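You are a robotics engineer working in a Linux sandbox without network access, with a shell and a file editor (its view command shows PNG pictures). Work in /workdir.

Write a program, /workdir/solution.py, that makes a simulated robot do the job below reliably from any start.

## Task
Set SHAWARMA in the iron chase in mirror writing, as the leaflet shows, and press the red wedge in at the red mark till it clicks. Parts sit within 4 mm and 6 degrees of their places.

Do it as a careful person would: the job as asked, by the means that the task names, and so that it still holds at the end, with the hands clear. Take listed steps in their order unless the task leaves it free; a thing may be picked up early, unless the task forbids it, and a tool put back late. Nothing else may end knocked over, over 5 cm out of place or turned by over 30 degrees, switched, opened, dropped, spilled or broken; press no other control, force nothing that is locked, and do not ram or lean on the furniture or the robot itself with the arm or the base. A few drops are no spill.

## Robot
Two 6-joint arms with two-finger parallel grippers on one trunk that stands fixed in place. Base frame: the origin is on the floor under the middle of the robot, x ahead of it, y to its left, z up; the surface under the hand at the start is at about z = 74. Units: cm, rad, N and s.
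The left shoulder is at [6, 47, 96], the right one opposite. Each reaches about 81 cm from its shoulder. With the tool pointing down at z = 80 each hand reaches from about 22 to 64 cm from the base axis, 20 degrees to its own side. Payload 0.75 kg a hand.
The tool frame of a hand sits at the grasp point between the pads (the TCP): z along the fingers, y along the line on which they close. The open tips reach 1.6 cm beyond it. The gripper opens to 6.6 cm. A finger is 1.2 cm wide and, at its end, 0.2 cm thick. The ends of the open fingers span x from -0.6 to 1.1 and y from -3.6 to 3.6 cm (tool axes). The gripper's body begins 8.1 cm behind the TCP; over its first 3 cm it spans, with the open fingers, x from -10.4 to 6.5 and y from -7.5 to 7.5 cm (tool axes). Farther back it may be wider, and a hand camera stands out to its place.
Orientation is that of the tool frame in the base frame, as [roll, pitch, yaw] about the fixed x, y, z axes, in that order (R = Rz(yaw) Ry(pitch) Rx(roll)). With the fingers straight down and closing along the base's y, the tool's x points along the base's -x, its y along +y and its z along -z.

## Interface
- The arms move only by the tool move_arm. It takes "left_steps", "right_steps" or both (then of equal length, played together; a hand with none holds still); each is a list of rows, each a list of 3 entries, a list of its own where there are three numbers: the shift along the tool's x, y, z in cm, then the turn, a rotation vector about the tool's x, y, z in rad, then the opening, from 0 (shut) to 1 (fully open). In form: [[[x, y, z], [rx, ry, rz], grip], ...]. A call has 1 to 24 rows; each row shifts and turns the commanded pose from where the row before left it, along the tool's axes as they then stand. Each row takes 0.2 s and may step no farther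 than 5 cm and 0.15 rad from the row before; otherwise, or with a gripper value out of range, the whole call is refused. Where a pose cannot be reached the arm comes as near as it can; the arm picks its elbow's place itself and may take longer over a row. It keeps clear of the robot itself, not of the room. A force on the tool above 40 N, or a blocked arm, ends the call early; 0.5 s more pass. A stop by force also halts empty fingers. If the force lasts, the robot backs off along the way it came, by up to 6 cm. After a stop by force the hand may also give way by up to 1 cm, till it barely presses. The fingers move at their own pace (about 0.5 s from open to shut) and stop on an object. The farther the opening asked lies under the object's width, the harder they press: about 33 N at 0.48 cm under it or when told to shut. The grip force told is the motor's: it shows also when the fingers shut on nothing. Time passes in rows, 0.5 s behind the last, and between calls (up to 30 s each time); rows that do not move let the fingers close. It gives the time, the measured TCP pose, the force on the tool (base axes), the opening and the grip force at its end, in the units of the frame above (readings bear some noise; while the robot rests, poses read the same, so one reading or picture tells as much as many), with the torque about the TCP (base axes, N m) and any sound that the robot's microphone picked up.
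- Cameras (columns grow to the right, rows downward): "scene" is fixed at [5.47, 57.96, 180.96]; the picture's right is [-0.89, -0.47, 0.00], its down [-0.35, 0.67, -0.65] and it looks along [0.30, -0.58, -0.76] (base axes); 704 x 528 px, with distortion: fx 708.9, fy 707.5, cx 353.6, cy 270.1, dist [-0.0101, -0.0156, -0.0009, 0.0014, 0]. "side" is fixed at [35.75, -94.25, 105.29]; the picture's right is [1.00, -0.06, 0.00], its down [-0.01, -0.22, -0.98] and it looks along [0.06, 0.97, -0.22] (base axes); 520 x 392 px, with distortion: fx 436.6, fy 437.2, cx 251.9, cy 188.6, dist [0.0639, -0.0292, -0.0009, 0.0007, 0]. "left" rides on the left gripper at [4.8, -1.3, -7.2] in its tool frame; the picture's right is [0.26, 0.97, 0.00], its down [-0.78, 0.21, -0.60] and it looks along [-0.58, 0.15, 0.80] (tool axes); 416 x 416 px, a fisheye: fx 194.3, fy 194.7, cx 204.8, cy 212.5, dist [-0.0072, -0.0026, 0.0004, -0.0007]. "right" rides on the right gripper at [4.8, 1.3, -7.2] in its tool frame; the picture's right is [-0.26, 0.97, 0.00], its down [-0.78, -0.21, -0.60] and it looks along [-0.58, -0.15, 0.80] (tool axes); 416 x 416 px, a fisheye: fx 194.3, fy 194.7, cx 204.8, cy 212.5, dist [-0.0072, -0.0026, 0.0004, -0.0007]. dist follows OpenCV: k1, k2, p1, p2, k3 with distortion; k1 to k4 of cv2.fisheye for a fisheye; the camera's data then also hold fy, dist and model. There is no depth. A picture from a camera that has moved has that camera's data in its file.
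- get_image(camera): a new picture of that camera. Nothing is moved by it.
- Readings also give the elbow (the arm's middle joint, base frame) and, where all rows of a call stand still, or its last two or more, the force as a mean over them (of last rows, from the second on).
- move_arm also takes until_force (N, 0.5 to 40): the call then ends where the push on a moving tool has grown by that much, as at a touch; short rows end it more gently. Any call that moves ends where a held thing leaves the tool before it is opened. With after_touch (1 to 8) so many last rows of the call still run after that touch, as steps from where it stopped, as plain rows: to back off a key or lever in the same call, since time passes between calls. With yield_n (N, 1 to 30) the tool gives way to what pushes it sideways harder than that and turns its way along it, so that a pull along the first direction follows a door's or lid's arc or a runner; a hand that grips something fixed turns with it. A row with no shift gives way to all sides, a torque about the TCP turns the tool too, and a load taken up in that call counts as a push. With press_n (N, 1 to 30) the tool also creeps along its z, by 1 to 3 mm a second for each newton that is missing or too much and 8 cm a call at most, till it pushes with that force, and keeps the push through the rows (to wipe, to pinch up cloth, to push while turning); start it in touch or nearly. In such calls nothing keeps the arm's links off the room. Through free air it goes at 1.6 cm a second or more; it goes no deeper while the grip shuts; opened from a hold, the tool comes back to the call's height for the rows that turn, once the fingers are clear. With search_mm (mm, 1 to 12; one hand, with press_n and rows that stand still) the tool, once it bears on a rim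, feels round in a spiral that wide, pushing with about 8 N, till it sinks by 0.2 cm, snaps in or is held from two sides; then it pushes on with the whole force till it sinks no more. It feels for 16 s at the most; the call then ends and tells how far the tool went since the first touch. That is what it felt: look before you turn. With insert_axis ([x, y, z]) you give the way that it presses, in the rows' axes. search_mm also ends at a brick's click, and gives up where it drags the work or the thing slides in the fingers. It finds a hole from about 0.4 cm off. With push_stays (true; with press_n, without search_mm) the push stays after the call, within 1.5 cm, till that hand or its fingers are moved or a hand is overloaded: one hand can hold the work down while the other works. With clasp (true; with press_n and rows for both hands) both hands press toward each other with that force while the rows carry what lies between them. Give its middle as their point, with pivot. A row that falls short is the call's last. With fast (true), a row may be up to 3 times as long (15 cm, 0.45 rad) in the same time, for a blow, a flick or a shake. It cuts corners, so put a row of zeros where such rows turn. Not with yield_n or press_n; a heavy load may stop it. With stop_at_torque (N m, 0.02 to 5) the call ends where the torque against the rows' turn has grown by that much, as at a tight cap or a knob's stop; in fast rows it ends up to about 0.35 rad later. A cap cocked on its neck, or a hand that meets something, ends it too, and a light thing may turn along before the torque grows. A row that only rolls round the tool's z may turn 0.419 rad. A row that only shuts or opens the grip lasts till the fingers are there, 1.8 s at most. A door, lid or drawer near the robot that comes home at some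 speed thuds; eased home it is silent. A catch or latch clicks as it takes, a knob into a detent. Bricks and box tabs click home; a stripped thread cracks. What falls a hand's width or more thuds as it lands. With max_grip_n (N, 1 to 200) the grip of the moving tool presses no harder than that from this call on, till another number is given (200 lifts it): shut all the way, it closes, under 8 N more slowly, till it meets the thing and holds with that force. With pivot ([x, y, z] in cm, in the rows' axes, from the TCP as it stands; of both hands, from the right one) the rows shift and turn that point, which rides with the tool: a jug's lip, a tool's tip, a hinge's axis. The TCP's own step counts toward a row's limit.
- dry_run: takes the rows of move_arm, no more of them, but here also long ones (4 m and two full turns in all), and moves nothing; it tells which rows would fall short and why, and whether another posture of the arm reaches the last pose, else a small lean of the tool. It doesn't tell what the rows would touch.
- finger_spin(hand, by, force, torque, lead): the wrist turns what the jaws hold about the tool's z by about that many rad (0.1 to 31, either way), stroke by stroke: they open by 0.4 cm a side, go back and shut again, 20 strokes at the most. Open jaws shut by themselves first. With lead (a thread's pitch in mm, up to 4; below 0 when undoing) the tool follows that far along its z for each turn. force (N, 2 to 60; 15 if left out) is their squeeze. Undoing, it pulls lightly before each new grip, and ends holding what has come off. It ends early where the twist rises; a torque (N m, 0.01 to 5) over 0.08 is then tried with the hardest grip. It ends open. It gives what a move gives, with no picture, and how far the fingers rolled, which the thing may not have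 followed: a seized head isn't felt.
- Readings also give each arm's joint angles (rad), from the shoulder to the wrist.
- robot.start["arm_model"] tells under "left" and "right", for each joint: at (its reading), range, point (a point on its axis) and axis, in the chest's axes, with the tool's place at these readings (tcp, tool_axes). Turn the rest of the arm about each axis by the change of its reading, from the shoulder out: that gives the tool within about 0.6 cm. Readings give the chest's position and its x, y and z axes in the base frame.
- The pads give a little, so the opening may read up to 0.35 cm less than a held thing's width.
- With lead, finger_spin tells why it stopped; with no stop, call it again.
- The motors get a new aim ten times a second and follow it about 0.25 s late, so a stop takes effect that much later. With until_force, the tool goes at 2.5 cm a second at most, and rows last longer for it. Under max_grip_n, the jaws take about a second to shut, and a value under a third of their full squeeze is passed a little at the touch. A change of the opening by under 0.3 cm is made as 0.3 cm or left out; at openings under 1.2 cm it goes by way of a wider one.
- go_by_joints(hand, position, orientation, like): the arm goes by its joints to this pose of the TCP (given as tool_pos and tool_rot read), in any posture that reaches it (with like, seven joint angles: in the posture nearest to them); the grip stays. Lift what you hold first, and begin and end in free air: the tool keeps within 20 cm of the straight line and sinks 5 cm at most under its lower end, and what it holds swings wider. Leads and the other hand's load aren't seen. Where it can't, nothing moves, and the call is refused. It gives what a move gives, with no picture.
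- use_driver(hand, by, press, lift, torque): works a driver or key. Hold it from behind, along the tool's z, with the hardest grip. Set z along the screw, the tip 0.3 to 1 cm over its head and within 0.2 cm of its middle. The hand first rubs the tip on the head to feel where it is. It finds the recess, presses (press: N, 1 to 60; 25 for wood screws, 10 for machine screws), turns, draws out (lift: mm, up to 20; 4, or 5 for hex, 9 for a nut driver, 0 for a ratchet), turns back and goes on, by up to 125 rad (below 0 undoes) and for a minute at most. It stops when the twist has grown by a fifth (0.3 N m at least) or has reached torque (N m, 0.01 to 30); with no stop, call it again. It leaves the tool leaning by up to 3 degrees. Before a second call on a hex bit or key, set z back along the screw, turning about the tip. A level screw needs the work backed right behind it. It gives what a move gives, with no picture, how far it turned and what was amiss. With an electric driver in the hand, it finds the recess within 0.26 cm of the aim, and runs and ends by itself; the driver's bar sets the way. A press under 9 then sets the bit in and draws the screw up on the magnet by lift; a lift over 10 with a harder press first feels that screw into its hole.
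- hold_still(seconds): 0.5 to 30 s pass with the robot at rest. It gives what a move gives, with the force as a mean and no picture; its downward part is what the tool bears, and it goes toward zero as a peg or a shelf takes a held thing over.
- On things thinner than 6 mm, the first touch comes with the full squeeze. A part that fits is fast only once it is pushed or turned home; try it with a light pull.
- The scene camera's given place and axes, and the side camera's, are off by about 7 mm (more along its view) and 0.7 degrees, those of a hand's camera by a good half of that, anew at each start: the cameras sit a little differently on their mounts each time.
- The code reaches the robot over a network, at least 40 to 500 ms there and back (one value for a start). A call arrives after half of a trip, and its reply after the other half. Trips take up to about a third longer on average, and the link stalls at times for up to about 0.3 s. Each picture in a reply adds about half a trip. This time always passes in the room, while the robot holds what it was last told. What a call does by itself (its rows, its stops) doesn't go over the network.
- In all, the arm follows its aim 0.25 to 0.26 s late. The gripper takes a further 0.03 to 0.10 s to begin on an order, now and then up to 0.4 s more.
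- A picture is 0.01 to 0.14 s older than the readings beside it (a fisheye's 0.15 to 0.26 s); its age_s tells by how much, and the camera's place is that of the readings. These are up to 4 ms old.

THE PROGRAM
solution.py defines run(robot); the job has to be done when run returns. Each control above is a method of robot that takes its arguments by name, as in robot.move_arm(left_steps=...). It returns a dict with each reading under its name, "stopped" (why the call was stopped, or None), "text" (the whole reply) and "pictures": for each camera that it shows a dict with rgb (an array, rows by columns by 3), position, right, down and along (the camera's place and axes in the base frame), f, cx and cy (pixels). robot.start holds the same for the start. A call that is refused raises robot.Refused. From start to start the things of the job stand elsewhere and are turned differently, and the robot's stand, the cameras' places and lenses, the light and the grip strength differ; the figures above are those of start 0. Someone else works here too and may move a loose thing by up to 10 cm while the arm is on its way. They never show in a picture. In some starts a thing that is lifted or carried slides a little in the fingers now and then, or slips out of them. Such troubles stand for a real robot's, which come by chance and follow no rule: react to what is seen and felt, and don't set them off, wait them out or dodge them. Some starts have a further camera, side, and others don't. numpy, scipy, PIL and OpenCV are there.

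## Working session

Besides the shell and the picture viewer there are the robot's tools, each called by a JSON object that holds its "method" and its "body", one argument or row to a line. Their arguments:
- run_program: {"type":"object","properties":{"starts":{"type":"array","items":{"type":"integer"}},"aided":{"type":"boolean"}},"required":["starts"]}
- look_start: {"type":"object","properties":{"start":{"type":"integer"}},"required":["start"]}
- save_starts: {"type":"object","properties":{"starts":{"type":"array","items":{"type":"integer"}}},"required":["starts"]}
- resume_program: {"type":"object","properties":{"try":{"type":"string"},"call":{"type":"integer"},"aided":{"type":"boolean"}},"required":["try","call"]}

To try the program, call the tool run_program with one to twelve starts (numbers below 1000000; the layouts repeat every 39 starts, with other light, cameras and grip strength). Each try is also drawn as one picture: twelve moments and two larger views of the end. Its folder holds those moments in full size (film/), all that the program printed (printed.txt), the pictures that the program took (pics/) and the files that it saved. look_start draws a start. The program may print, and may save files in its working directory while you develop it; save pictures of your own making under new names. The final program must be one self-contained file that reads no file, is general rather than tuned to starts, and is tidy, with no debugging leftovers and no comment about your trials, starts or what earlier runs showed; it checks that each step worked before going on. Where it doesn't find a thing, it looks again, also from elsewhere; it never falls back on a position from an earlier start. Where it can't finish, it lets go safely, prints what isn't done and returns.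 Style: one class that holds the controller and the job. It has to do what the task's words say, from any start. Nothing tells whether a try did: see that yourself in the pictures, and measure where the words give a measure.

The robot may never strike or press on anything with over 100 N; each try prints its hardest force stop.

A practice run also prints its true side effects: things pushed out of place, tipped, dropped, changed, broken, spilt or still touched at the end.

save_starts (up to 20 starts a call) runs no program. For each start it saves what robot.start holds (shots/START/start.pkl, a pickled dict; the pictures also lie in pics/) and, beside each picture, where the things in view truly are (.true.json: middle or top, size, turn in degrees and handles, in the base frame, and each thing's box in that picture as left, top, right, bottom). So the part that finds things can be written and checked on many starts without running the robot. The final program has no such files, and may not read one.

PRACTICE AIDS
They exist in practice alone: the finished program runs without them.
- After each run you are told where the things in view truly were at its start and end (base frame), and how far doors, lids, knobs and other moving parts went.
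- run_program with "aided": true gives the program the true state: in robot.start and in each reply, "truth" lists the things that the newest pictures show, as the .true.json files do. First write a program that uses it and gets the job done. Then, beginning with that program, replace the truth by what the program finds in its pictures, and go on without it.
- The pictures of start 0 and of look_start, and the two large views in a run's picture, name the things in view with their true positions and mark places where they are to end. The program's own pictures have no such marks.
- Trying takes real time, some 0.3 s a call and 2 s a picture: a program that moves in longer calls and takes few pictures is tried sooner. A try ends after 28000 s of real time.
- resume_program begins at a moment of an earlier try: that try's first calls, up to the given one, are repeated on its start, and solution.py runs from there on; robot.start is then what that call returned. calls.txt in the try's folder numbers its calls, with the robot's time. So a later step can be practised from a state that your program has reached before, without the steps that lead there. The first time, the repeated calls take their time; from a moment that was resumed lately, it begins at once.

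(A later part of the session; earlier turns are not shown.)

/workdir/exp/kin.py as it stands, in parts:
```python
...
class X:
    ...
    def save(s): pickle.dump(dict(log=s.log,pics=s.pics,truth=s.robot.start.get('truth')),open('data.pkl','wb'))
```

{"method": "run_program", "body": {
  "starts": [40,41,42,43,44,45]
}}

```text
start 40: the program ran to its end; ended at 658 s after 274 calls; force stops 0; side effects: none; picture: runs/023_start40/film.png
truly, at the start (base frame, cm): letter s block middle [33.8, 24.3, 76.3], turned 166.0 degrees; letter h block middle [29.5, 17.3, 76.3], turned 147.0 degrees; letter a block middle [47.5, -20.9, 76.3], turned -30.0 degrees; letter w block middle [32.8, -22.8, 76.3], turned 92.0 degrees; letter a block middle [43.3, 13.0, 76.3], turned -97.0 degrees; letter r block middle [60.1, -16.3, 76.3], turned 73.0 degrees; letter m block middle [55.4, -23.9, 76.3], turned -87.0 degrees; letter a block middle [52.8, 17.6, 76.3], turned 30.0 degrees; red wedge middle [53.5, -29.0, 77.1], turned -90.0 degrees; letter e block middle [35.5, -3.0, 76.3], turned -85.0 degrees; type kit board middle [45.5, -3.0, 74.6], turned -90.0 degrees; iron chase middle [48.5, -3.0, 76.3], turned -90.0 degrees; letter n block middle [53.0, 23.0, 76.3], turned -97.0 degrees
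truly, at the end (base frame, cm): letter s block middle [48.5, -13.3, 77.5], turned -90.0 degrees; letter h block middle [48.5, -11.1, 77.5], turned 90.0 degrees; letter a block middle [48.5, -8.6, 77.5], turned -90.0 degrees; letter w block middle [48.5, -5.6, 77.5], turned -90.0 degrees; letter a block middle [48.5, -2.6, 77.5], turned -90.0 degrees; letter r block middle [48.5, -0.2, 77.5], turned -90.0 degrees; letter m block middle [48.5, 2.4, 77.5], turned -90.0 degrees; letter a block middle [48.5, 5.2, 77.5], turned -90.0 degrees; red wedge middle [48.5, 7.5, 78.3], turned 91.0 degrees; blue tape gun middle [44.9, 57.9, 76.9], turned 10.0 degrees; letter n block middle [53.0, 23.0, 76.3], turned -97.0 degrees; address label middle [63.0, 71.5, 81.5], turned -90.0 degrees; order carton right bottom flap middle [34.5, 86.0, 74.4], turned to -0.0 degrees (shut 90.0, open 0.0)
truly, parts that move: order carton right bottom flap turns from 90 (shut) to 0 (open) degrees: -0 at the start, -0 to -0 on the way, -0 at the end
SHAWARMA is set and the wedge has clicked home.

start 41: the program ran to its end; ended at 607 s after 236 calls; force stops 0; side effects: none; picture: runs/023_start41/film.png
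truly, at the start (base frame, cm): letter s block middle [53.5, 4.2, 76.3], turned 23.0 degrees; letter h block middle [35.1, -14.2, 76.3], turned -116.0 degrees; letter a block middle [46.5, -36.5, 75.3], turned 165.0 degrees; letter w block middle [58.5, -6.3, 76.0], turned -114.0 degrees; letter a block middle [37.7, 23.5, 76.3], turned 174.0 degrees; letter r block middle [52.6, -30.7, 76.3], turned -76.0 degrees; letter m block middle [42.2, -26.3, 76.3], turned -170.0 degrees; letter a block middle [38.5, 16.3, 76.3], turned -100.0 degrees; red wedge middle [50.8, -12.9, 77.1], turned -96.0 degrees; letter e block middle [30.5, -3.0, 76.3], turned -85.0 degrees; iron chase middle [43.5, -3.0, 76.3], turned -90.0 degrees; type kit board middle [40.5, -3.0, 74.6], turned -90.0 degrees; letter n block middle [48.0, 23.0, 76.3], turned -97.0 degrees
truly, at the end (base frame, cm): letter s block middle [43.5, -13.4, 77.5], turned 90.0 degrees; letter h block middle [43.5, -11.2, 77.5], turned -90.0 degrees; letter a block middle [43.5, -8.7, 77.5], turned -90.0 degrees; letter w block middle [43.5, -5.7, 77.5], turned -90.0 degrees; letter a block middle [43.6, 5.1, 77.5], turned -90.0 degrees; letter r block middle [43.5, -0.3, 77.5], turned -90.0 degrees; letter m block middle [43.5, 2.3, 77.5], turned -90.0 degrees; letter a block middle [43.5, -2.7, 77.5], turned -90.0 degrees; red wedge middle [43.5, 7.5, 78.3], turned -91.0 degrees; letter n block middle [48.0, 23.0, 76.3], turned -97.0 degrees
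truly, parts that move: order carton right bottom flap turns from 90 (shut) to 0 (open) degrees: -0 at the start, -0 to -0 on the way, -0 at the end; order carton right wall turns from 90 (shut) to 0 (open) degrees: 2 at the start, 2 to 2 on the way, 2 at the end
SHAWARMA is set and the wedge has clicked home.

start 42: the program ran to its end; ended at 555 s after 254 calls; force stops 0; side effects: none; picture: runs/023_start42/film.png
truly, at the start (base frame, cm): letter s block middle [28.4, 7.8, 76.3], turned 126.0 degrees; letter h block middle [31.6, 33.0, 76.3], turned -28.0 degrees; letter a block middle [53.3, -9.9, 76.3], turned -84.0 degrees; letter w block middle [41.8, 31.0, 76.3], turned -110.0 degrees; letter a block middle [52.5, 16.7, 76.3], turned 149.0 degrees; letter r block middle [57.4, -14.5, 76.3], turned 110.0 degrees; letter m block middle [40.6, -7.1, 76.3], turned 142.0 degrees; letter a block middle [54.0, 7.9, 76.3], turned 4.0 degrees; red wedge middle [52.3, -16.4, 77.1], turned -152.0 degrees; letter e block middle [30.5, 12.0, 76.3], turned -85.0 degrees; iron chase middle [43.5, 12.0, 76.3], turned -90.0 degrees; type kit board middle [40.5, 12.0, 74.6], turned -90.0 degrees
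truly, at the end (base frame, cm): letter s block middle [43.6, 1.6, 77.5], turned -90.0 degrees; letter h block middle [43.6, 3.8, 77.5], turned 90.0 degrees; letter a block middle [43.6, 20.2, 77.5], turned -90.0 degrees; letter w block middle [43.6, 9.3, 77.5], turned -90.0 degrees; letter a block middle [43.6, 12.3, 77.5], turned -90.0 degrees; letter r block middle [43.6, 14.7, 77.5], turned -90.0 degrees; letter m block middle [43.6, 17.3, 77.5], turned -89.0 degrees; letter a block middle [43.6, 6.3, 77.5], turned -90.0 degrees; red wedge middle [43.6, 22.4, 78.3], turned -90.0 degrees; letter n block middle [48.0, 38.0, 76.3], turned -97.0 degrees; blue tape gun middle [39.9, 72.9, 76.9], turned 10.0 degrees; letter e block middle [30.5, 12.0, 76.3], turned -85.0 degrees
While setting the R: the R is not where it was
SHAWARMA is set and the wedge has clicked home.

start 43: the program ran to its end; ended at 568 s after 250 calls; force stops 0; side effects: none; picture: runs/023_start43/film.png
truly, at the start (base frame, cm): letter s block middle [52.9, 22.0, 76.3], turned 100.0 degrees; letter h block middle [27.6, -2.9, 76.3], turned 63.0 degrees; letter a block middle [53.6, -7.7, 76.3], turned -57.0 degrees; letter w block middle [33.6, 15.0, 76.3], turned 169.0 degrees; letter a block middle [42.8, 19.8, 76.3], turned -2.0 degrees; letter r block middle [31.3, -30.3, 75.8], turned -131.0 degrees; letter m block middle [31.2, 7.7, 76.3], turned 43.0 degrees; letter a block middle [27.2, 20.0, 76.3], turned 100.0 degrees; red wedge middle [56.2, -21.6, 77.1], turned -11.0 degrees; letter e block middle [30.5, 2.0, 76.3], turned -85.0 degrees; iron chase middle [43.5, 2.0, 76.3], turned -90.0 degrees; type kit board middle [40.5, 2.0, 74.6], turned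 -90.0 degrees; letter n block middle [48.0, 28.0, 76.3], turned -97.0 degrees
truly, at the end (base frame, cm): letter s block middle [43.5, -8.4, 77.5], turned 90.0 degrees; letter h block middle [43.5, -6.2, 77.5], turned -90.0 degrees; letter a block middle [43.5, -3.7, 77.5], turned -90.0 degrees; letter w block middle [43.5, -0.7, 77.5], turned -90.0 degrees; letter a block middle [43.5, 2.3, 77.5], turned -90.0 degrees; letter r block middle [43.5, 4.7, 77.5], turned -90.0 degrees; letter m block middle [43.5, 7.3, 77.5], turned -90.0 degrees; letter a block middle [43.6, 10.2, 77.5], turned -90.0 degrees; red wedge middle [43.5, 12.5, 78.3], turned 90.0 degrees; blue tape gun middle [39.9, 62.9, 76.9], turned 10.0 degrees; letter n block middle [48.0, 28.0, 76.3], turned -97.0 degrees; address label middle [58.0, 76.5, 81.5], turned -90.0 degrees; label feeder middle [60.6, 76.5, 77.7], turned -90.0 degrees
SHAWARMA is set and the wedge has clicked home.

start 44: the program ran to its end; ended at 557 s after 246 calls; force stops 0; side effects: none; picture: runs/023_start44/film.png
truly, at the start (base frame, cm): letter s block middle [38.8, 30.1, 75.1], turned 81.0 degrees; letter h block middle [54.2, -22.4, 75.7], turned 87.0 degrees; letter a block middle [43.7, -28.9, 76.3], turned -173.0 degrees; letter w block middle [34.1, 16.9, 76.3], turned 70.0 degrees; letter a block middle [51.0, 19.9, 76.3], turned -65.0 degrees; letter r block middle [34.4, -33.2, 76.3], turned -125.0 degrees; letter m block middle [49.2, -0.6, 76.3], turned 149.0 degrees; letter a block middle [22.5, 4.3, 76.3], turned 90.0 degrees; red wedge middle [46.3, -17.4, 77.1], turned -127.0 degrees; letter n block middle [43.0, 23.0, 76.3], turned -97.0 degrees; iron chase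 middle [38.5, -3.0, 76.3], turned -90.0 degrees; letter e block middle [25.5, -3.0, 76.3], turned -85.0 degrees; type kit board middle [35.5, -3.0, 74.6], turned -90.0 degrees
truly, at the end (base frame, cm): letter s block middle [38.5, -13.4, 77.5], turned 90.0 degrees; letter h block middle [38.5, -11.2, 77.5], turned 90.0 degrees; letter a block middle [38.5, -8.7, 77.5], turned -90.0 degrees; letter w block middle [38.5, -5.7, 77.5], turned -90.0 degrees; letter a block middle [38.5, 5.1, 77.5], turned -90.0 degrees; letter r block middle [38.6, -0.3, 77.5], turned -90.0 degrees; letter m block middle [38.6, 2.3, 77.5], turned -90.0 degrees; letter a block middle [38.6, -2.7, 77.5], turned -90.0 degrees; red wedge middle [38.5, 7.5, 78.3], turned -90.0 degrees; blue tape gun middle [34.9, 57.9, 76.9], turned 10.0 degrees; address label middle [53.0, 71.5, 81.5], turned -90.0 degrees; letter n block middle [43.0, 23.0, 76.3], turned -97.0 degrees; label feeder middle [55.6, 71.5, 77.7], turned -90.0 degrees; order carton right wall middle [33.0, 86.0, 74.4], turned to 2.0 degrees (shut 90.0, open 0.0); order carton right bottom flap middle [24.5, 86.0, 74.4], turned to -0.0 degrees (shut 90.0, open 0.0); order carton right top flap middle [41.5, 86.0, 74.4], turned to -0.0 degrees (shut 90.0, open 0.0)
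truly, parts that move: order carton right wall turns from 90 (shut) to 0 (open) degrees: 2 at the start, 2 to 2 on the way, 2 at the end; order carton right bottom flap turns from 90 (shut) to 0 (open) degrees: -0 at the start, -0 to -0 on the way, -0 at the end; order carton right top flap turns from 90 (shut) to 0 (open) degrees: -0 at the start, -0 to -0 on the way, -0 at the end
SHAWARMA is set and the wedge has clicked home.

start 45: the program ran to its end; ended at 820 s after 361 calls; force stops 0; side effects: none; picture: runs/023_start45/film.png
truly, at the start (base frame, cm): letter s block middle [59.6, 14.6, 76.3], turned -150.0 degrees; letter h block middle [33.0, 13.0, 76.3], turned -102.0 degrees; letter a block middle [31.1, -23.7, 76.3], turned 10.0 degrees; letter w block middle [63.7, -6.8, 75.9], turned 45.0 degrees; letter a block middle [50.9, 30.3, 75.3], turned 16.0 degrees; letter r block middle [46.6, -19.7, 76.3], turned 6.0 degrees; letter m block middle [38.0, -27.1, 76.3], turned -85.0 degrees; letter a block middle [44.0, 14.1, 76.3], turned 127.0 degrees; red wedge middle [55.6, -20.8, 77.1], turned -23.0 degrees; letter e block middle [35.5, -3.0, 76.3], turned -85.0 degrees; type kit board middle [45.5, -3.0, 74.6], turned -90.0 degrees; iron chase middle [48.5, -3.0, 76.3], turned -90.0 degrees; letter n block middle [53.0, 23.0, 76.3], turned -97.0 degrees
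truly, at the end (base frame, cm): letter s block middle [48.5, -13.4, 77.5], turned -90.0 degrees; letter h block middle [48.5, -11.2, 77.5], turned -90.0 degrees; letter a block middle [48.5, 5.1, 77.5], turned -90.0 degrees; letter w block middle [48.5, -5.7, 77.5], turned -90.0 degrees; letter a block middle [48.5, -8.7, 77.5], turned -90.0 degrees; letter r block middle [48.5, -0.3, 77.5], turned -90.0 degrees; letter m block middle [48.5, 2.3, 77.5], turned -90.0 degrees; letter a block middle [48.5, -2.7, 77.5], turned -90.0 degrees; red wedge middle [48.5, 7.5, 78.3], turned 91.0 degrees; blue tape gun middle [44.9, 57.9, 76.9], turned 10.0 degrees; letter n block middle [53.0, 23.0, 76.3], turned -97.0 degrees; address label middle [63.0, 71.5, 81.5], turned -90.0 degrees; order carton right bottom flap middle [34.5, 86.0, 74.4], turned to -0.0 degrees (shut 90.0, open 0.0); order carton right wall middle [43.0, 86.0, 74.4], turned to 2.0 degrees (shut 90.0, open 0.0)
truly, parts that move: order carton right bottom flap turns from 90 (shut) to 0 (open) degrees: -0 at the start, -0 to -0 on the way, -0 at the end; order carton right wall turns from 90 (shut) to 0 (open) degrees: 2 at the start, 2 to 2 on the way, 2 at the end
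SHAWARMA is set and the wedge has clicked home.
```

View /workdir/runs/023_start45/film.png

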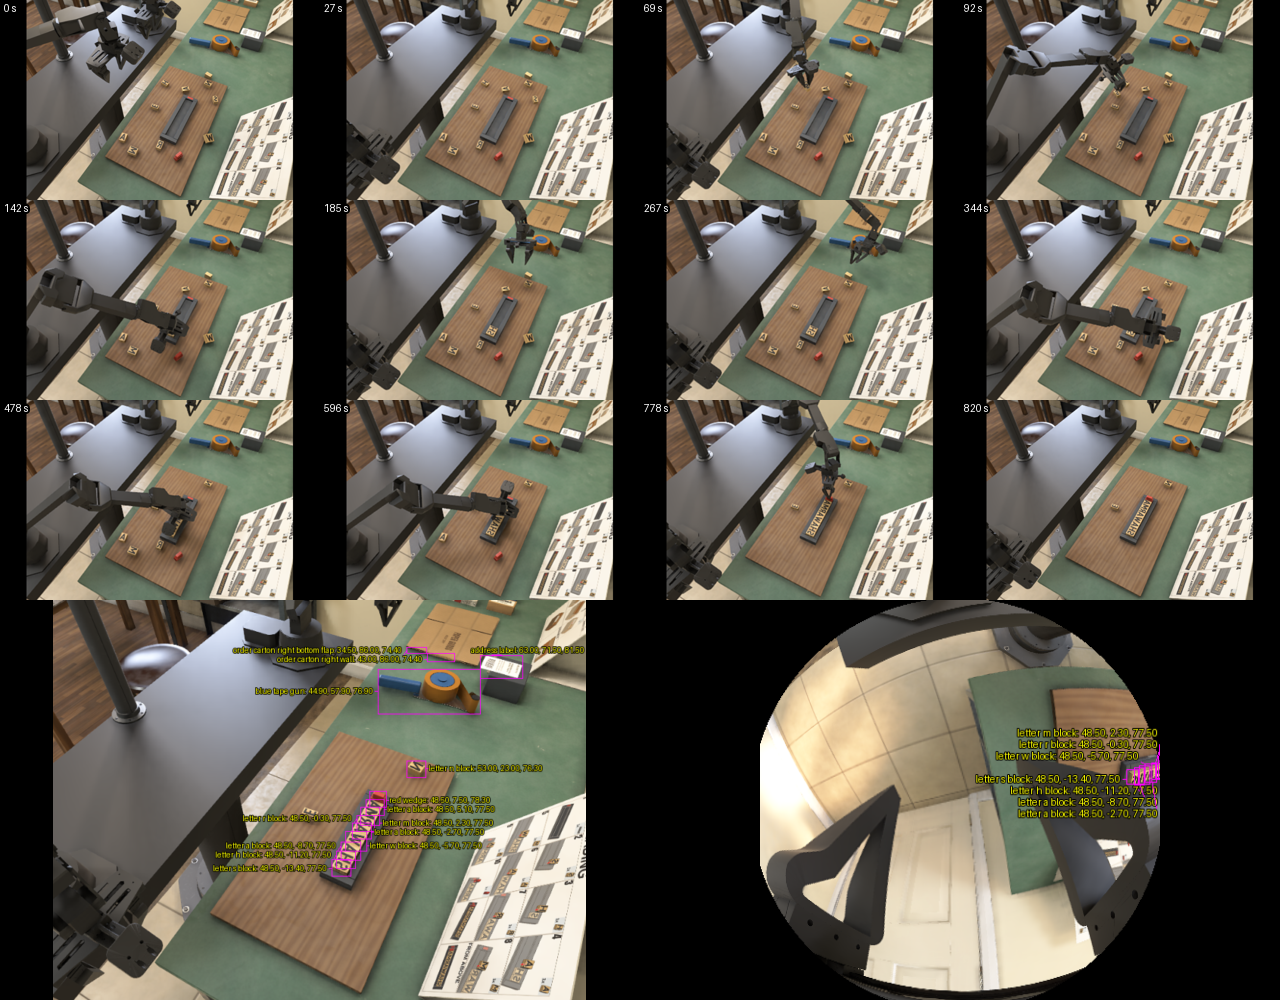

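```bash
cd /workdir; ls runs/023_start45 runs/023_start45/film; tail -30 runs/023_start45/calls.txt | cut -c1-250
```

```text
runs/023_start45:
calls.txt
film
film.png
pics
printed.txt
solution.py

runs/023_start45/film:
00_0s.png
01_27s.png
02_69s.png
03_92s.png
04_142s.png
05_185s.png
06_267s.png
07_344s.png
08_478s.png
09_596s.png
10_778s.png
11_820s.png
332 755.7 s get_image
333 759.2 s move_arm
334 761.2 s move_arm
335 763.0 s move_arm
336 765.2 s move_arm
337 767.0 s move_arm
338 767.1 s get_image
339 772.8 s move_arm
340 778.2 s move_arm
341 780.8 s move_arm
342 780.9 s get_image
343 782.7 s move_arm
344 784.1 s move_arm
345 786.0 s move_arm
346 787.2 s move_arm
347 788.4 s move_arm
348 789.6 s move_arm
349 790.8 s move_arm
350 792.2 s move_arm
351 793.3 s move_arm
352 794.9 s move_arm
353 800.4 s move_arm
354 804.0 s move_arm
355 809.5 s move_arm
356 810.6 s move_arm
357 810.7 s get_image
358 812.5 s move_arm
359 813.3 s go_by_joints
360 818.8 s move_arm
361 820.0 s move_arm
```

```bash
cd /workdir; ls runs/023_start45/pics | tail -8; python - <<'E'
from PIL import Image
import glob
p=sorted(glob.glob('runs/023_start45/pics/*.png'))
a=Image.open(p[-1]).resize((832,832),Image.LANCZOS)
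b=Image.open('start0/pics/000_scene.png')
print(b.size)
W=Image.new('RGB',(832+704,832)); W.paste(a,(0,0)); W.paste(b,(832,0)); W.save('v/end45.png')
E
```

```text
380_left.json
380_left.png
386_left.json
386_left.png
391_left.json
391_left.png
406_right.json
406_right.png
(704, 528)
```

View /workdir/v/end45.png

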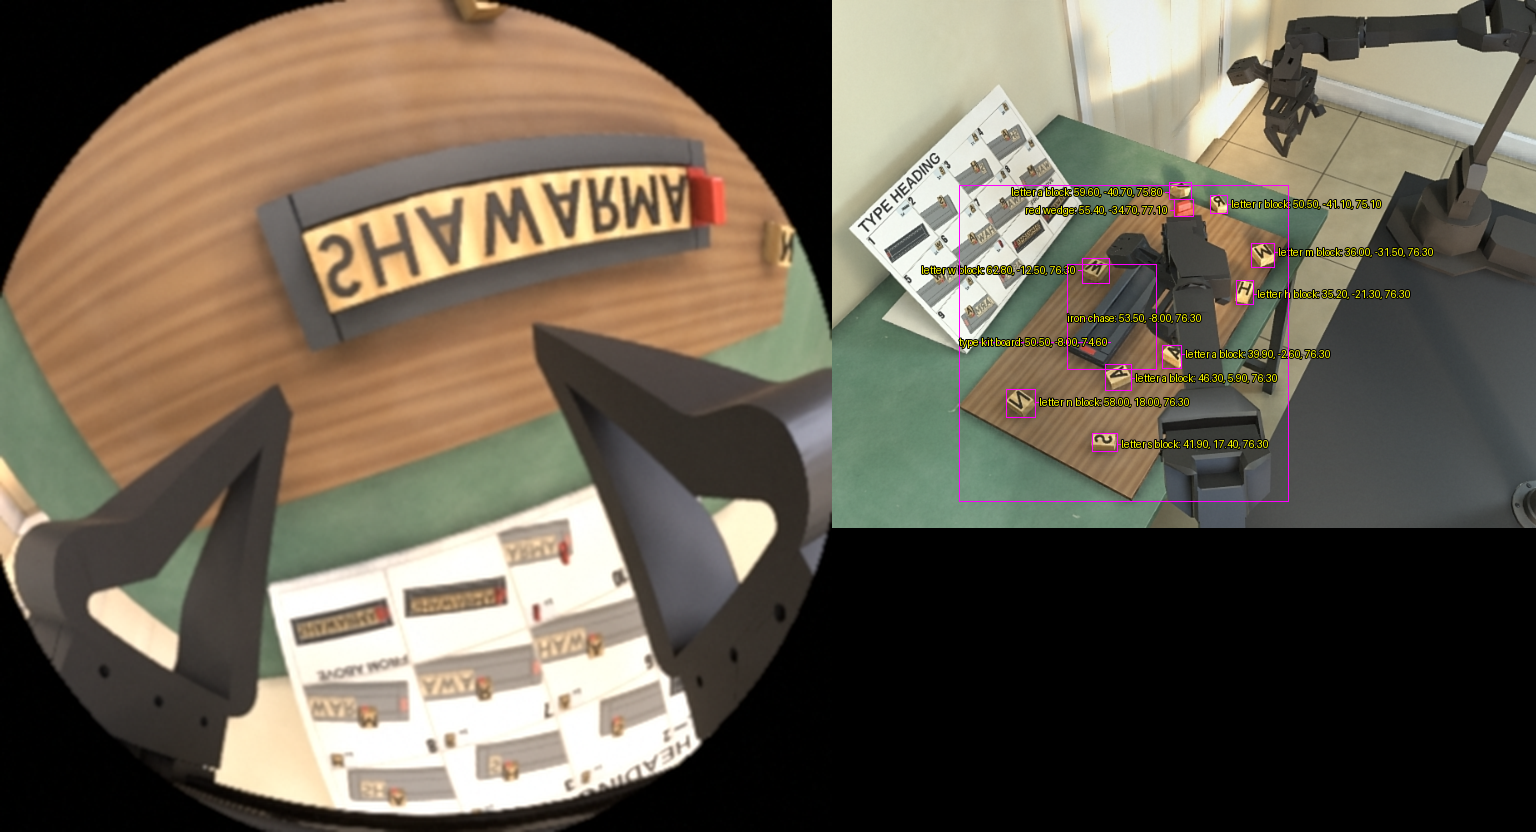

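{"method": "run_program", "body": {
  "starts": [46,47,48,49,50,51,52,53,54,55,56]
}}

```text
start 46: the program ran to its end; ended at 517 s after 233 calls; force stops 0; side effects: none; picture: runs/024_start46/film.png
truly, at the start (base frame, cm): letter s block middle [56.3, 7.7, 76.3], turned 46.0 degrees; letter h block middle [26.4, 18.9, 76.3], turned 88.0 degrees; letter a block middle [39.4, -19.7, 76.3], turned -42.0 degrees; letter w block middle [26.2, 3.0, 76.3], turned -48.0 degrees; letter a block middle [39.4, 30.0, 75.1], turned -175.0 degrees; letter r block middle [54.9, -12.6, 76.3], turned 149.0 degrees; letter m block middle [54.3, -31.8, 76.3], turned -144.0 degrees; letter a block middle [30.7, 25.2, 76.3], turned -144.0 degrees; red wedge middle [57.1, -19.6, 77.1], turned -97.0 degrees; letter e block middle [30.5, -3.0, 76.3], turned -85.0 degrees; iron chase middle [43.5, -3.0, 76.3], turned -90.0 degrees; type kit board middle [40.5, -3.0, 74.6], turned -90.0 degrees; letter n block middle [48.0, 23.0, 76.3], turned -97.0 degrees
truly, at the end (base frame, cm): letter s block middle [43.5, -13.4, 77.5], turned 90.0 degrees; letter h block middle [43.5, -11.2, 77.5], turned 90.0 degrees; letter a block middle [43.5, -8.7, 77.5], turned -90.0 degrees; letter w block middle [43.5, -5.7, 77.5], turned -90.0 degrees; letter a block middle [43.5, 5.2, 77.5], turned -91.0 degrees; letter r block middle [43.5, -0.3, 77.5], turned -90.0 degrees; letter m block middle [43.5, 2.3, 77.5], turned -90.0 degrees; letter a block middle [43.5, -2.7, 77.5], turned -90.0 degrees; red wedge middle [43.5, 7.5, 78.3], turned -90.0 degrees; blue tape gun middle [39.9, 57.9, 76.9], turned 10.0 degrees; address label middle [58.0, 71.5, 81.5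], turned -90.0 degrees; letter n block middle [48.0, 23.0, 76.3], turned -97.0 degrees; label feeder middle [60.6, 71.5, 77.7], turned -90.0 degrees; order carton right bottom flap middle [29.5, 86.0, 74.4], turned to -0.0 degrees (shut 90.0, open 0.0); order carton right wall middle [38.0, 86.0, 74.4], turned to 2.0 degrees (shut 90.0, open 0.0)
truly, parts that move: order carton right bottom flap turns from 90 (shut) to 0 (open) degrees: -0 at the start, -0 to -0 on the way, -0 at the end; order carton right wall turns from 90 (shut) to 0 (open) degrees: 2 at the start, 2 to 2 on the way, 2 at the end
While setting the S: the S is not where it was
SHAWARMA is set and the wedge has clicked home.

start 47: the program ran to its end; ended at 726 s after 285 calls; force stops 0; side effects: none; picture: runs/024_start47/film.png
truly, at the start (base frame, cm): letter s block middle [27.9, 39.7, 75.0], turned 16.0 degrees; letter h block middle [47.2, -6.7, 76.3], turned -73.0 degrees; letter a block middle [30.3, -5.7, 76.3], turned 174.0 degrees; letter w block middle [21.9, -4.0, 76.3], turned 25.0 degrees; letter a block middle [49.0, 5.9, 76.3], turned -51.0 degrees; letter r block middle [49.6, -18.6, 76.3], turned -36.0 degrees; letter m block middle [23.0, -22.1, 76.3], turned -82.0 degrees; letter a block middle [52.0, 15.5, 76.3], turned -74.0 degrees; red wedge middle [45.4, -1.3, 77.1], turned 25.0 degrees; iron chase middle [38.5, 7.0, 76.3], turned -90.0 degrees; letter e block middle [25.5, 7.0, 76.3], turned -85.0 degrees; type kit board middle [35.5, 7.0, 74.6], turned -90.0 degrees; letter n block middle [43.0, 33.0, 76.3], turned -97.0 degrees; type leaflet middle [70.2, 2.4, 87.3], turned -93.0 degrees
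truly, at the end (base frame, cm): letter s block middle [38.5, -3.4, 77.5], turned -90.0 degrees; letter h block middle [38.5, -1.2, 77.5], turned -90.0 degrees; letter a block middle [38.5, 1.3, 77.5], turned -90.0 degrees; letter w block middle [38.5, 4.3, 77.5], turned -90.0 degrees; letter a block middle [38.5, 7.3, 77.5], turned -90.0 degrees; letter r block middle [38.6, 9.7, 77.5], turned -90.0 degrees; letter m block middle [38.6, 12.3, 77.5], turned -90.0 degrees; letter a block middle [38.6, 15.1, 77.5], turned -90.0 degrees; red wedge middle [38.5, 17.5, 78.3], turned -90.0 degrees; blue tape gun middle [34.9, 67.9, 76.9], turned 10.0 degrees; letter n block middle [43.0, 33.0, 76.3], turned -97.0 degrees; address label middle [53.0, 81.5, 81.5], turned -90.0 degrees; label feeder middle [55.6, 81.5, 77.7], turned -90.0 degrees
SHAWARMA is set and the wedge has clicked home.

start 48: the program ran to its end; ended at 613 s after 260 calls; force stops 0; side effects: none; picture: runs/024_start48/film.png
truly, at the start (base frame, cm): letter s block middle [49.5, 0.0, 76.3], turned -174.0 degrees; letter h block middle [20.2, 5.2, 76.3], turned 153.0 degrees; letter a block middle [47.6, -18.0, 76.3], turned -14.0 degrees; letter w block middle [30.2, 15.0, 76.3], turned 80.0 degrees; letter a block middle [20.8, 23.9, 76.3], turned -14.0 degrees; letter r block middle [31.4, -31.7, 76.3], turned -29.0 degrees; letter m block middle [22.8, -20.2, 76.3], turned 73.0 degrees; letter a block middle [21.2, 14.3, 76.3], turned 108.0 degrees; red wedge middle [44.4, -25.7, 77.1], turned -109.0 degrees; iron chase middle [38.5, -3.0, 76.3], turned -90.0 degrees; letter e block middle [25.5, -3.0, 76.3], turned -85.0 degrees; type kit board middle [35.5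, -3.0, 74.6], turned -90.0 degrees; letter n block middle [43.0, 23.0, 76.3], turned -97.0 degrees; type leaflet middle [72.5, -12.6, 87.3], turned -90.0 degrees
truly, at the end (base frame, cm): letter s block middle [38.5, -13.4, 77.5], turned -90.0 degrees; letter h block middle [38.6, -11.2, 77.5], turned -90.0 degrees; letter a block middle [38.5, -8.7, 77.5], turned -90.0 degrees; letter w block middle [38.6, -5.7, 77.5], turned -90.0 degrees; letter a block middle [38.5, 5.1, 77.5], turned -90.0 degrees; letter r block middle [38.5, -0.3, 77.5], turned -90.0 degrees; letter m block middle [38.5, 2.3, 77.5], turned -90.0 degrees; letter a block middle [38.5, -2.7, 77.5], turned -90.0 degrees; red wedge middle [38.5, 7.5, 78.3], turned 89.0 degrees; blue tape gun middle [34.9, 57.9, 76.9], turned 10.0 degrees; address label middle [53.0, 71.5, 81.5], turned -90.0 degrees; letter n block middle [43.0, 23.0, 76.3], turned -97.0 degrees; label feeder middle [55.6, 71.5, 77.7], turned -90.0 degrees; order carton right wall middle [33.0, 86.0, 74.4], turned to 2.0 degrees (shut 90.0, open 0.0); order carton right bottom flap middle [24.5, 86.0, 74.4], turned to -0.0 degrees (shut 90.0, open 0.0); order carton right top flap middle [41.5, 86.0, 74.4], turned to -0.0 degrees (shut 90.0, open 0.0)
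truly, parts that move: order carton right wall turns from 90 (shut) to 0 (open) degrees: 2 at the start, 2 to 2 on the way, 2 at the end; order carton right bottom flap turns from 90 (shut) to 0 (open) degrees: -0 at the start, -0 to -0 on the way, -0 at the end; order carton right top flap turns from 90 (shut) to 0 (open) degrees: -0 at the start, -0 to -0 on the way, -0 at the end
SHAWARMA is set and the wedge has clicked home.

start 49: the program ran to its end; ended at 51 s after 29 calls; force stops 0; side effects: none; picture: runs/024_start49/film.png
truly, at the start (base frame, cm): letter s block middle [27.3, 26.9, 76.3], turned 137.0 degrees; letter h block middle [31.2, 20.4, 76.3], turned -178.0 degrees; letter a block middle [58.4, -24.1, 76.0], turned -85.0 degrees; letter w block middle [52.5, -8.1, 76.3], turned -124.0 degrees; letter a block middle [35.5, -7.0, 76.3], turned -20.0 degrees; letter r block middle [37.9, -19.9, 76.3], turned -161.0 degrees; letter m block middle [52.2, 10.2, 76.3], turned 15.0 degrees; letter a block middle [25.6, 5.5, 76.3], turned -3.0 degrees; red wedge middle [55.1, -0.3, 77.1], turned 167.0 degrees; letter e block middle [30.5, 2.0, 76.3], turned -85.0 degrees; iron chase middle [43.5, 2.0, 76.3], turned -90.0 degrees; type kit board middle [40.5, 2.0, 74.6], turned -90.0 degrees; letter n block middle [48.0, 28.0, 76.3], turned -97.0 degrees; type leaflet middle [71.4, 14.8, 87.3], turned -90.0 degrees
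truly, at the end (base frame, cm): letter s block middle [27.3, 26.9, 76.3], turned 137.0 degrees; letter h block middle [31.2, 20.4, 76.3], turned -178.0 degrees; letter a block middle [58.4, -24.1, 76.0], turned -85.0 degrees; letter w block middle [52.5, -8.1, 76.3], turned -124.0 degrees; letter a block middle [35.5, -7.0, 76.3], turned -20.0 degrees; letter r block middle [37.9, -19.9, 76.3], turned -161.0 degrees; letter m block middle [52.2, 10.2, 76.3], turned 15.0 degrees; letter a block middle [25.6, 5.5, 76.3], turned -3.0 degrees; red wedge middle [55.1, -0.3, 77.1], turned 167.0 degrees; blue tape gun middle [39.9, 62.9, 76.9], turned 10.0 degrees; letter n block middle [48.0, 28.0, 76.3], turned -97.0 degrees; address label middle [58.0, 76.5, 81.5], turned -90.0 degrees; label feeder middle [60.6, 76.5, 77.7], turned -90.0 degrees
Stopped, as the board with the chase is not found. Not done: S, H, A, W, A, R, M, A, wedge, the press on the wedge.

start 50: the program ran to its end; ended at 613 s after 262 calls; force stops 0; side effects: none; picture: runs/024_start50/film.png
truly, at the start (base frame, cm): letter s block middle [28.8, 30.2, 76.3], turned 19.0 degrees; letter h block middle [37.0, 26.8, 76.3], turned 90.0 degrees; letter a block middle [50.9, 3.5, 76.3], turned 117.0 degrees; letter w block middle [56.7, -5.0, 76.3], turned 172.0 degrees; letter a block middle [32.9, -3.7, 76.3], turned 97.0 degrees; letter r block middle [40.2, -15.5, 76.3], turned -142.0 degrees; letter m block middle [35.3, -22.2, 76.3], turned -161.0 degrees; letter a block middle [42.9, 31.8, 76.3], turned -2.0 degrees; red wedge middle [52.2, -19.2, 77.1], turned 46.0 degrees; letter e block middle [30.5, 7.0, 76.3], turned -85.0 degrees; iron chase middle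 [43.5, 7.0, 76.3], turned -90.0 degrees; type kit board middle [40.5, 7.0, 74.6], turned -90.0 degrees; letter n block middle [48.0, 33.0, 76.3], turned -97.0 degrees; type leaflet middle [73.0, 15.0, 87.3], turned -94.0 degrees
truly, at the end (base frame, cm): letter s block middle [43.5, -3.4, 77.5], turned 90.0 degrees; letter h block middle [43.6, -1.2, 77.5], turned 90.0 degrees; letter a block middle [43.5, 1.3, 77.5], turned -90.0 degrees; letter w block middle [43.6, 4.3, 77.5], turned -90.0 degrees; letter a block middle [43.6, 7.3, 77.5], turned -90.0 degrees; letter r block middle [43.6, 9.7, 77.5], turned -90.0 degrees; letter m block middle [43.6, 12.3, 77.5], turned -90.0 degrees; letter a block middle [43.6, 15.1, 77.5], turned -90.0 degrees; red wedge middle [43.5, 17.5, 78.3], turned -90.0 degrees; blue tape gun middle [39.9, 67.9, 76.9], turned 10.0 degrees; letter n block middle [48.0, 33.0, 76.3], turned -97.0 degrees; address label middle [58.0, 81.5, 81.5], turned -90.0 degrees
SHAWARMA is set and the wedge has clicked home.

start 51: the program ran to its end; ended at 696 s after 302 calls; force stops 0; side effects: none; picture: runs/024_start51/film.png
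truly, at the start (base frame, cm): letter s block middle [28.7, 17.7, 76.3], turned 175.0 degrees; letter h block middle [31.9, 4.4, 76.3], turned 119.0 degrees; letter a block middle [57.5, 3.5, 76.3], turned 175.0 degrees; letter w block middle [37.2, -28.4, 76.3], turned 134.0 degrees; letter a block middle [39.5, 7.8, 76.3], turned 104.0 degrees; letter r block middle [31.2, -10.5, 76.3], turned -173.0 degrees; letter m block middle [56.4, -16.1, 76.3], turned 27.0 degrees; letter a block middle [40.5, 14.1, 76.3], turned -108.0 degrees; red wedge middle [50.8, -26.9, 77.1], turned -179.0 degrees; letter e block middle [35.5, -3.0, 76.3], turned -85.0 degrees; letter n block middle [53.0, 23.0, 76.3], turned -97.0 degrees; type kit board middle [45.5, -3.0, 74.6], turned -90.0 degrees; iron chase middle [48.5, -3.0, 76.3], turned -90.0 degrees
truly, at the end (base frame, cm): letter s block middle [48.5, -13.4, 77.5], turned -90.0 degrees; letter h block middle [48.5, -11.2, 77.5], turned 90.0 degrees; letter a block middle [48.5, -8.7, 77.5], turned -90.0 degrees; letter w block middle [48.5, -5.7, 77.5], turned -90.0 degrees; letter a block middle [48.5, -2.7, 77.5], turned -90.0 degrees; letter r block middle [48.5, -0.3, 77.5], turned -90.0 degrees; letter m block middle [48.5, 2.3, 77.5], turned -90.0 degrees; letter a block middle [48.5, 5.1, 77.5], turned -90.0 degrees; red wedge middle [48.5, 7.5, 78.3], turned 90.0 degrees; blue tape gun middle [44.9, 57.9, 76.9], turned 10.0 degrees; letter n block middle [53.0, 23.0, 76.3], turned -97.0 degrees; address label middle [63.0, 71.5, 81.5], turned -90.0 degrees; order carton right bottom flap middle [34.5, 86.0, 74.4], turned to -0.0 degrees (shut 90.0, open 0.0); order carton right wall middle [43.0, 86.0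, 74.4], turned to 2.0 degrees (shut 90.0, open 0.0)
truly, parts that move: order carton right bottom flap turns from 90 (shut) to 0 (open) degrees: -0 at the start, -0 to -0 on the way, -0 at the end; order carton right wall turns from 90 (shut) to 0 (open) degrees: 2 at the start, 2 to 2 on the way, 2 at the end
While setting the S: the S is not where it was
SHAWARMA is set and the wedge has clicked home.

start 52: the program ran to its end; ended at 553 s after 253 calls; force stops 0; side effects: none; picture: runs/024_start52/film.png
truly, at the start (base frame, cm): letter s block middle [31.6, 14.2, 76.3], turned 92.0 degrees; letter h block middle [52.6, -8.4, 76.3], turned -60.0 degrees; letter a block middle [35.2, -26.8, 76.3], turned 165.0 degrees; letter w block middle [34.0, 22.9, 76.3], turned 6.0 degrees; letter a block middle [32.7, 29.3, 76.3], turned -169.0 degrees; letter r block middle [36.8, -8.2, 76.3], turned -16.0 degrees; letter m block middle [50.4, -28.9, 76.3], turned 156.0 degrees; letter a block middle [55.8, 10.5, 76.3], turned -161.0 degrees; red wedge middle [51.4, -0.2, 77.1], turned 56.0 degrees; letter n block middle [48.0, 28.0, 76.3], turned -97.0 degrees; iron chase middle [43.5, 2.0, 76.3], turned -90.0 degrees; letter e block middle [30.5, 2.0, 76.3], turned -85.0 degrees; type kit board middle [40.5, 2.0, 74.6], turned -90.0 degrees; type leaflet middle [72.7, 3.0, 87.3], turned -91.0 degrees
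truly, at the end (base frame, cm): letter s block middle [43.5, -8.4, 77.5], turned 90.0 degrees; letter h block middle [43.5, -6.2, 77.5], turned 90.0 degrees; letter a block middle [43.5, 2.3, 77.5], turned -90.0 degrees; letter w block middle [43.5, -0.7, 77.5], turned -90.0 degrees; letter a block middle [43.5, 10.1, 77.5], turned -90.0 degrees; letter r block middle [43.5, 4.7, 77.5], turned -90.0 degrees; letter m block middle [43.5, 7.3, 77.5], turned -90.0 degrees; letter a block middle [43.5, -3.7, 77.5], turned -90.0 degrees; red wedge middle [43.5, 12.5, 78.3], turned 90.0 degrees; blue tape gun middle [39.9, 62.9, 76.9], turned 10.0 degrees; letter n block middle [48.0, 28.0, 76.3], turned -97.0 degrees; address label middle [58.0, 76.5, 81.5], turned -90.0 degrees; label feeder middle [60.6, 76.5, 77.7], turned -90.0 degrees
SHAWARMA is set and the wedge has clicked home.

start 53: the program ran to its end; ended at 794 s after 294 calls; force stops 0; side effects: none; picture: runs/024_start53/film.png
truly, at the start (base frame, cm): letter s block middle [46.3, 29.0, 75.9], turned -180.0 degrees; letter h block middle [53.4, 8.0, 76.3], turned -47.0 degrees; letter a block middle [26.9, -17.3, 76.3], turned 157.0 degrees; letter w block middle [33.3, 27.7, 76.3], turned 35.0 degrees; letter a block middle [54.0, -14.1, 76.3], turned -81.0 degrees; letter r block middle [25.1, -2.3, 76.3], turned 173.0 degrees; letter m block middle [40.4, -36.1, 75.7], turned -131.0 degrees; letter a block middle [35.4, -20.1, 76.3], turned 38.0 degrees; red wedge middle [45.1, -31.1, 77.1], turned 175.0 degrees; letter e block middle [30.5, -3.0, 76.3], turned -85.0 degrees; iron chase middle [43.5, -3.0, 76.3], turned -90.0 degrees; type kit board middle [40.5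, -3.0, 74.6], turned -90.0 degrees; letter n block middle [48.0, 23.0, 76.3], turned -97.0 degrees
truly, at the end (base frame, cm): letter s block middle [43.5, -13.4, 77.5], turned -90.0 degrees; letter h block middle [43.5, -11.2, 77.5], turned 90.0 degrees; letter a block middle [43.6, 5.1, 77.5], turned -90.0 degrees; letter w block middle [43.5, -5.7, 77.5], turned -90.0 degrees; letter a block middle [43.5, -8.7, 77.5], turned -90.0 degrees; letter r block middle [43.5, -0.3, 77.5], turned -90.0 degrees; letter m block middle [43.5, 2.3, 77.5], turned -90.0 degrees; letter a block middle [43.5, -2.7, 77.5], turned -90.0 degrees; red wedge middle [43.5, 7.5, 78.3], turned 89.0 degrees; blue tape gun middle [39.9, 57.9, 76.9], turned 10.0 degrees; address label middle [58.0, 71.5, 81.5], turned -90.0 degrees; letter n block middle [48.0, 23.0, 76.3], turned -97.0 degrees; label feeder middle [60.6, 71.5, 77.7], turned -90.0 degrees
truly, parts that move: order carton right bottom flap turns from 90 (shut) to 0 (open) degrees: -0 at the start, -0 to -0 on the way, -0 at the end; order carton right wall turns from 90 (shut) to 0 (open) degrees: 2 at the start, 2 to 2 on the way, 2 at the end
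While setting the A: the A is not where it was
SHAWARMA is set and the wedge has clicked home.

start 54: the program ran to its end; ended at 571 s after 247 calls; force stops 0; side effects: none; picture: runs/024_start54/film.png
truly, at the start (base frame, cm): letter s block middle [43.4, 26.3, 76.3], turned 122.0 degrees; letter h block middle [52.0, 18.2, 76.3], turned -160.0 degrees; letter a block middle [25.0, -5.8, 76.3], turned 6.0 degrees; letter w block middle [41.8, -14.3, 76.3], turned -71.0 degrees; letter a block middle [53.6, 7.8, 75.9], turned -122.0 degrees; letter r block middle [26.2, 1.4, 76.3], turned -123.0 degrees; letter m block middle [30.9, -11.6, 76.3], turned 43.0 degrees; letter a block middle [20.2, 27.6, 76.3], turned 144.0 degrees; red wedge middle [51.4, -22.6, 77.1], turned 18.0 degrees; letter e block middle [25.5, 7.0, 76.3], turned -85.0 degrees; iron chase middle [38.5, 7.0, 76.3], turned -90.0 degrees; type kit board middle [35.5, 7.0, 74.6], turned -90.0 degrees; letter n block middle [43.0, 33.0, 76.3], turned -97.0 degrees
truly, at the end (base frame, cm): letter s block middle [38.6, -3.4, 77.5], turned -90.0 degrees; letter h block middle [38.5, -1.2, 77.5], turned 90.0 degrees; letter a block middle [38.6, 7.3, 77.5], turned -90.0 degrees; letter w block middle [38.6, 4.3, 77.5], turned -90.0 degrees; letter a block middle [38.6, 1.3, 77.5], turned -90.0 degrees; letter r block middle [38.6, 9.7, 77.5], turned -90.0 degrees; letter m block middle [38.6, 12.3, 77.5], turned -90.0 degrees; letter a block middle [38.6, 15.1, 77.5], turned -90.0 degrees; red wedge middle [38.5, 17.5, 78.3], turned 90.0 degrees; blue tape gun middle [34.9, 67.9, 76.9], turned 10.0 degrees; letter n block middle [43.0, 33.0, 76.3], turned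 -97.0 degrees; address label middle [53.0, 81.5, 81.5], turned -90.0 degrees
While setting the A: the left arm falls short
SHAWARMA is set and the wedge has clicked home.

start 55: the program ran to its end; ended at 754 s after 317 calls; force stops 0; side effects: none; picture: runs/024_start55/film.png
truly, at the start (base frame, cm): letter s block middle [39.7, 12.5, 76.3], turned -105.0 degrees; letter h block middle [36.0, -23.9, 76.3], turned 49.0 degrees; letter a block middle [55.2, -26.3, 75.1], turned -159.0 degrees; letter w block middle [58.8, 14.0, 76.3], turned 82.0 degrees; letter a block middle [59.7, -6.0, 76.3], turned 90.0 degrees; letter r block middle [51.0, -13.1, 76.3], turned -158.0 degrees; letter m block middle [45.1, -25.8, 75.1], turned 96.0 degrees; letter a block middle [35.5, -9.0, 76.3], turned -33.0 degrees; red wedge middle [57.2, -21.3, 77.1], turned -70.0 degrees; letter e block middle [35.5, 7.0, 76.3], turned -85.0 degrees; type kit board middle [45.5, 7.0, 74.6], turned -90.0 degrees; iron chase middle [48.5, 7.0, 76.3], turned -90.0 degrees; letter n block middle [53.0, 33.0, 76.3], turned -97.0 degrees
truly, at the end (base frame, cm): letter s block middle [48.6, -3.4, 77.5], turned -90.0 degrees; letter h block middle [48.6, -1.2, 77.5], turned -90.0 degrees; letter a block middle [48.6, 15.3, 77.5], turned -90.0 degrees; letter w block middle [48.6, 4.3, 77.5], turned -90.0 degrees; letter a block middle [48.5, 1.3, 77.5], turned -90.0 degrees; letter r block middle [48.6, 9.7, 77.5], turned -90.0 degrees; letter m block middle [48.6, 12.3, 77.5], turned -90.0 degrees; letter a block middle [48.5, 7.3, 77.5], turned -90.0 degrees; red wedge middle [48.5, 17.5, 78.3], turned -90.0 degrees; blue tape gun middle [44.9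, 67.9, 76.9], turned 10.0 degrees; letter n block middle [53.0, 33.0, 76.3], turned -97.0 degrees
SHAWARMA is set and the wedge has clicked home.

start 56: the program ran to its end; ended at 596 s after 267 calls; force stops 0; side effects: none; picture: runs/024_start56/film.png
truly, at the start (base frame, cm): letter s block middle [46.9, 14.0, 76.3], turned 119.0 degrees; letter h block middle [48.9, 7.7, 76.3], turned -26.0 degrees; letter a block middle [38.0, -23.1, 76.3], turned 33.0 degrees; letter w block middle [24.7, 18.3, 76.3], turned -43.0 degrees; letter a block middle [30.7, 5.7, 76.3], turned -158.0 degrees; letter r block middle [22.4, -12.7, 76.3], turned 117.0 degrees; letter m block middle [51.4, -31.8, 76.3], turned 71.0 degrees; letter a block middle [30.2, 27.6, 76.3], turned -168.0 degrees; red wedge middle [46.8, -21.1, 77.1], turned 134.0 degrees; iron chase middle [38.5, -3.0, 76.3], turned -90.0 degrees; letter e block middle [25.5, -3.0, 76.3], turned -85.0 degrees; letter n block middle [43.0, 23.0, 76.3], turned -97.0 degrees; type kit board middle [35.5, -3.0, 74.6], turned -90.0 degrees; type leaflet middle [70.2, -7.7, 87.3], turned -94.0 degrees
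truly, at the end (base frame, cm): letter s block middle [38.5, -13.4, 77.5], turned -90.0 degrees; letter h block middle [38.5, -11.2, 77.5], turned -90.0 degrees; letter a block middle [38.5, -8.7, 77.5], turned -90.0 degrees; letter w block middle [38.5, -5.7, 77.5], turned -90.0 degrees; letter a block middle [38.5, -2.7, 77.5], turned -90.0 degrees; letter r block middle [38.5, -0.3, 77.5], turned -90.0 degrees; letter m block middle [38.5, 2.3, 77.5], turned -90.0 degrees; letter a block middle [38.5, 5.1, 77.5], turned -90.0 degrees; red wedge middle [38.5, 7.5, 78.3], turned 90.0 degrees; blue tape gun middle [34.9, 57.9, 76.9], turned 10.0 degrees; address label middle [53.0, 71.5, 81.5], turned -90.0 degrees; letter n block middle [43.0, 23.0, 76.3], turned -97.0 degrees; label feeder middle [55.6, 71.5, 77.7], turned -90.0 degrees
truly, parts that move: order carton right wall turns from 90 (shut) to 0 (open) degrees: 2 at the start, 2 to 2 on the way, 2 at the end; order carton right bottom flap turns from 90 (shut) to 0 (open) degrees: -0 at the start, -0 to -0 on the way, -0 at the end
While setting the wedge: the wedge is not where it was
SHAWARMA is set and the wedge has clicked home.
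```

```bash
cd /workdir; cat runs/024_start49/calls.txt; ls runs/024_start49/pics; python - <<'E'
from PIL import Image
import glob
p=sorted(glob.glob('runs/024_start49/pics/*.png'))
p=[q for q in p if 'left' in q or 'right' in q]
print(p)
n=len(p); c=4; r=(n+c-1)//c
W=Image.new('RGB',(416*c,416*r))
for i,q in enumerate(p): W.paste(Image.open(q),(416*(i%c),416*(i//c)))
W.save('v/s49.png')
E
cat runs/024_start49/pics/$(ls runs/024_start49/pics | grep json | tail -1)
```

```text
1 2.0 s go_by_joints
2 4.2 s go_by_joints
3 6.4 s go_by_joints
4 7.5 s move_arm
5 7.7 s get_image
6 11.3 s move_arm
7 11.6 s get_image
8 14.7 s move_arm
9 14.9 s get_image
10 18.2 s move_arm
11 18.5 s get_image
12 22.7 s move_arm
13 22.9 s get_image
14 30.8 s move_arm
15 33.0 s go_by_joints
16 34.1 s move_arm
17 34.4 s get_image
18 35.9 s go_by_joints
19 37.0 s move_arm
20 37.2 s get_image
21 39.2 s go_by_joints
22 40.4 s move_arm
23 40.6 s get_image
24 42.1 s go_by_joints
25 43.2 s move_arm
26 43.4 s get_image
27 45.5 s move_arm
28 46.4 s go_by_joints
29 50.9 s move_arm
000_left.json
000_left.png
000_right.json
000_right.png
000_scene.json
000_scene.png
000_side.json
000_side.png
006_left.json
006_left.png
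008_left.json
008_left.png
011_left.json
011_left.png
014_left.json
014_left.png
016_left.json
016_left.png
021_right.json
021_right.png
025_right.json
025_right.png
028_right.json
028_right.png
032_right.json
032_right.png
['runs/024_start49/pics/000_left.png', 'runs/024_start49/pics/000_right.png', 'runs/024_start49/pics/006_left.png', 'runs/024_start49/pics/008_left.png', 'runs/024_start49/pics/011_left.png', 'runs/024_start49/pics/014_left.png', 'runs/024_start49/pics/016_left.png', 'runs/024_start49/pics/021_right.png', 'runs/024_start49/pics/025_right.png', 'runs/024_start49/pics/028_right.png', 'runs/024_start49/pics/032_right.png']
{"position": [30.1, -28.41, 107.18], "right": [0.2513, 0.9674, 0.0302], "down": [0.6593, -0.194, 0.7264], "along": [0.7086, -0.1627, -0.6866], "f": 194.3, "cx": 204.8, "cy": 212.5, "fy": 194.7, "dist": [-0.0072, -0.0026, 0.0004, -0.0007], "model": "fisheye", "age_s": 0.219}
```

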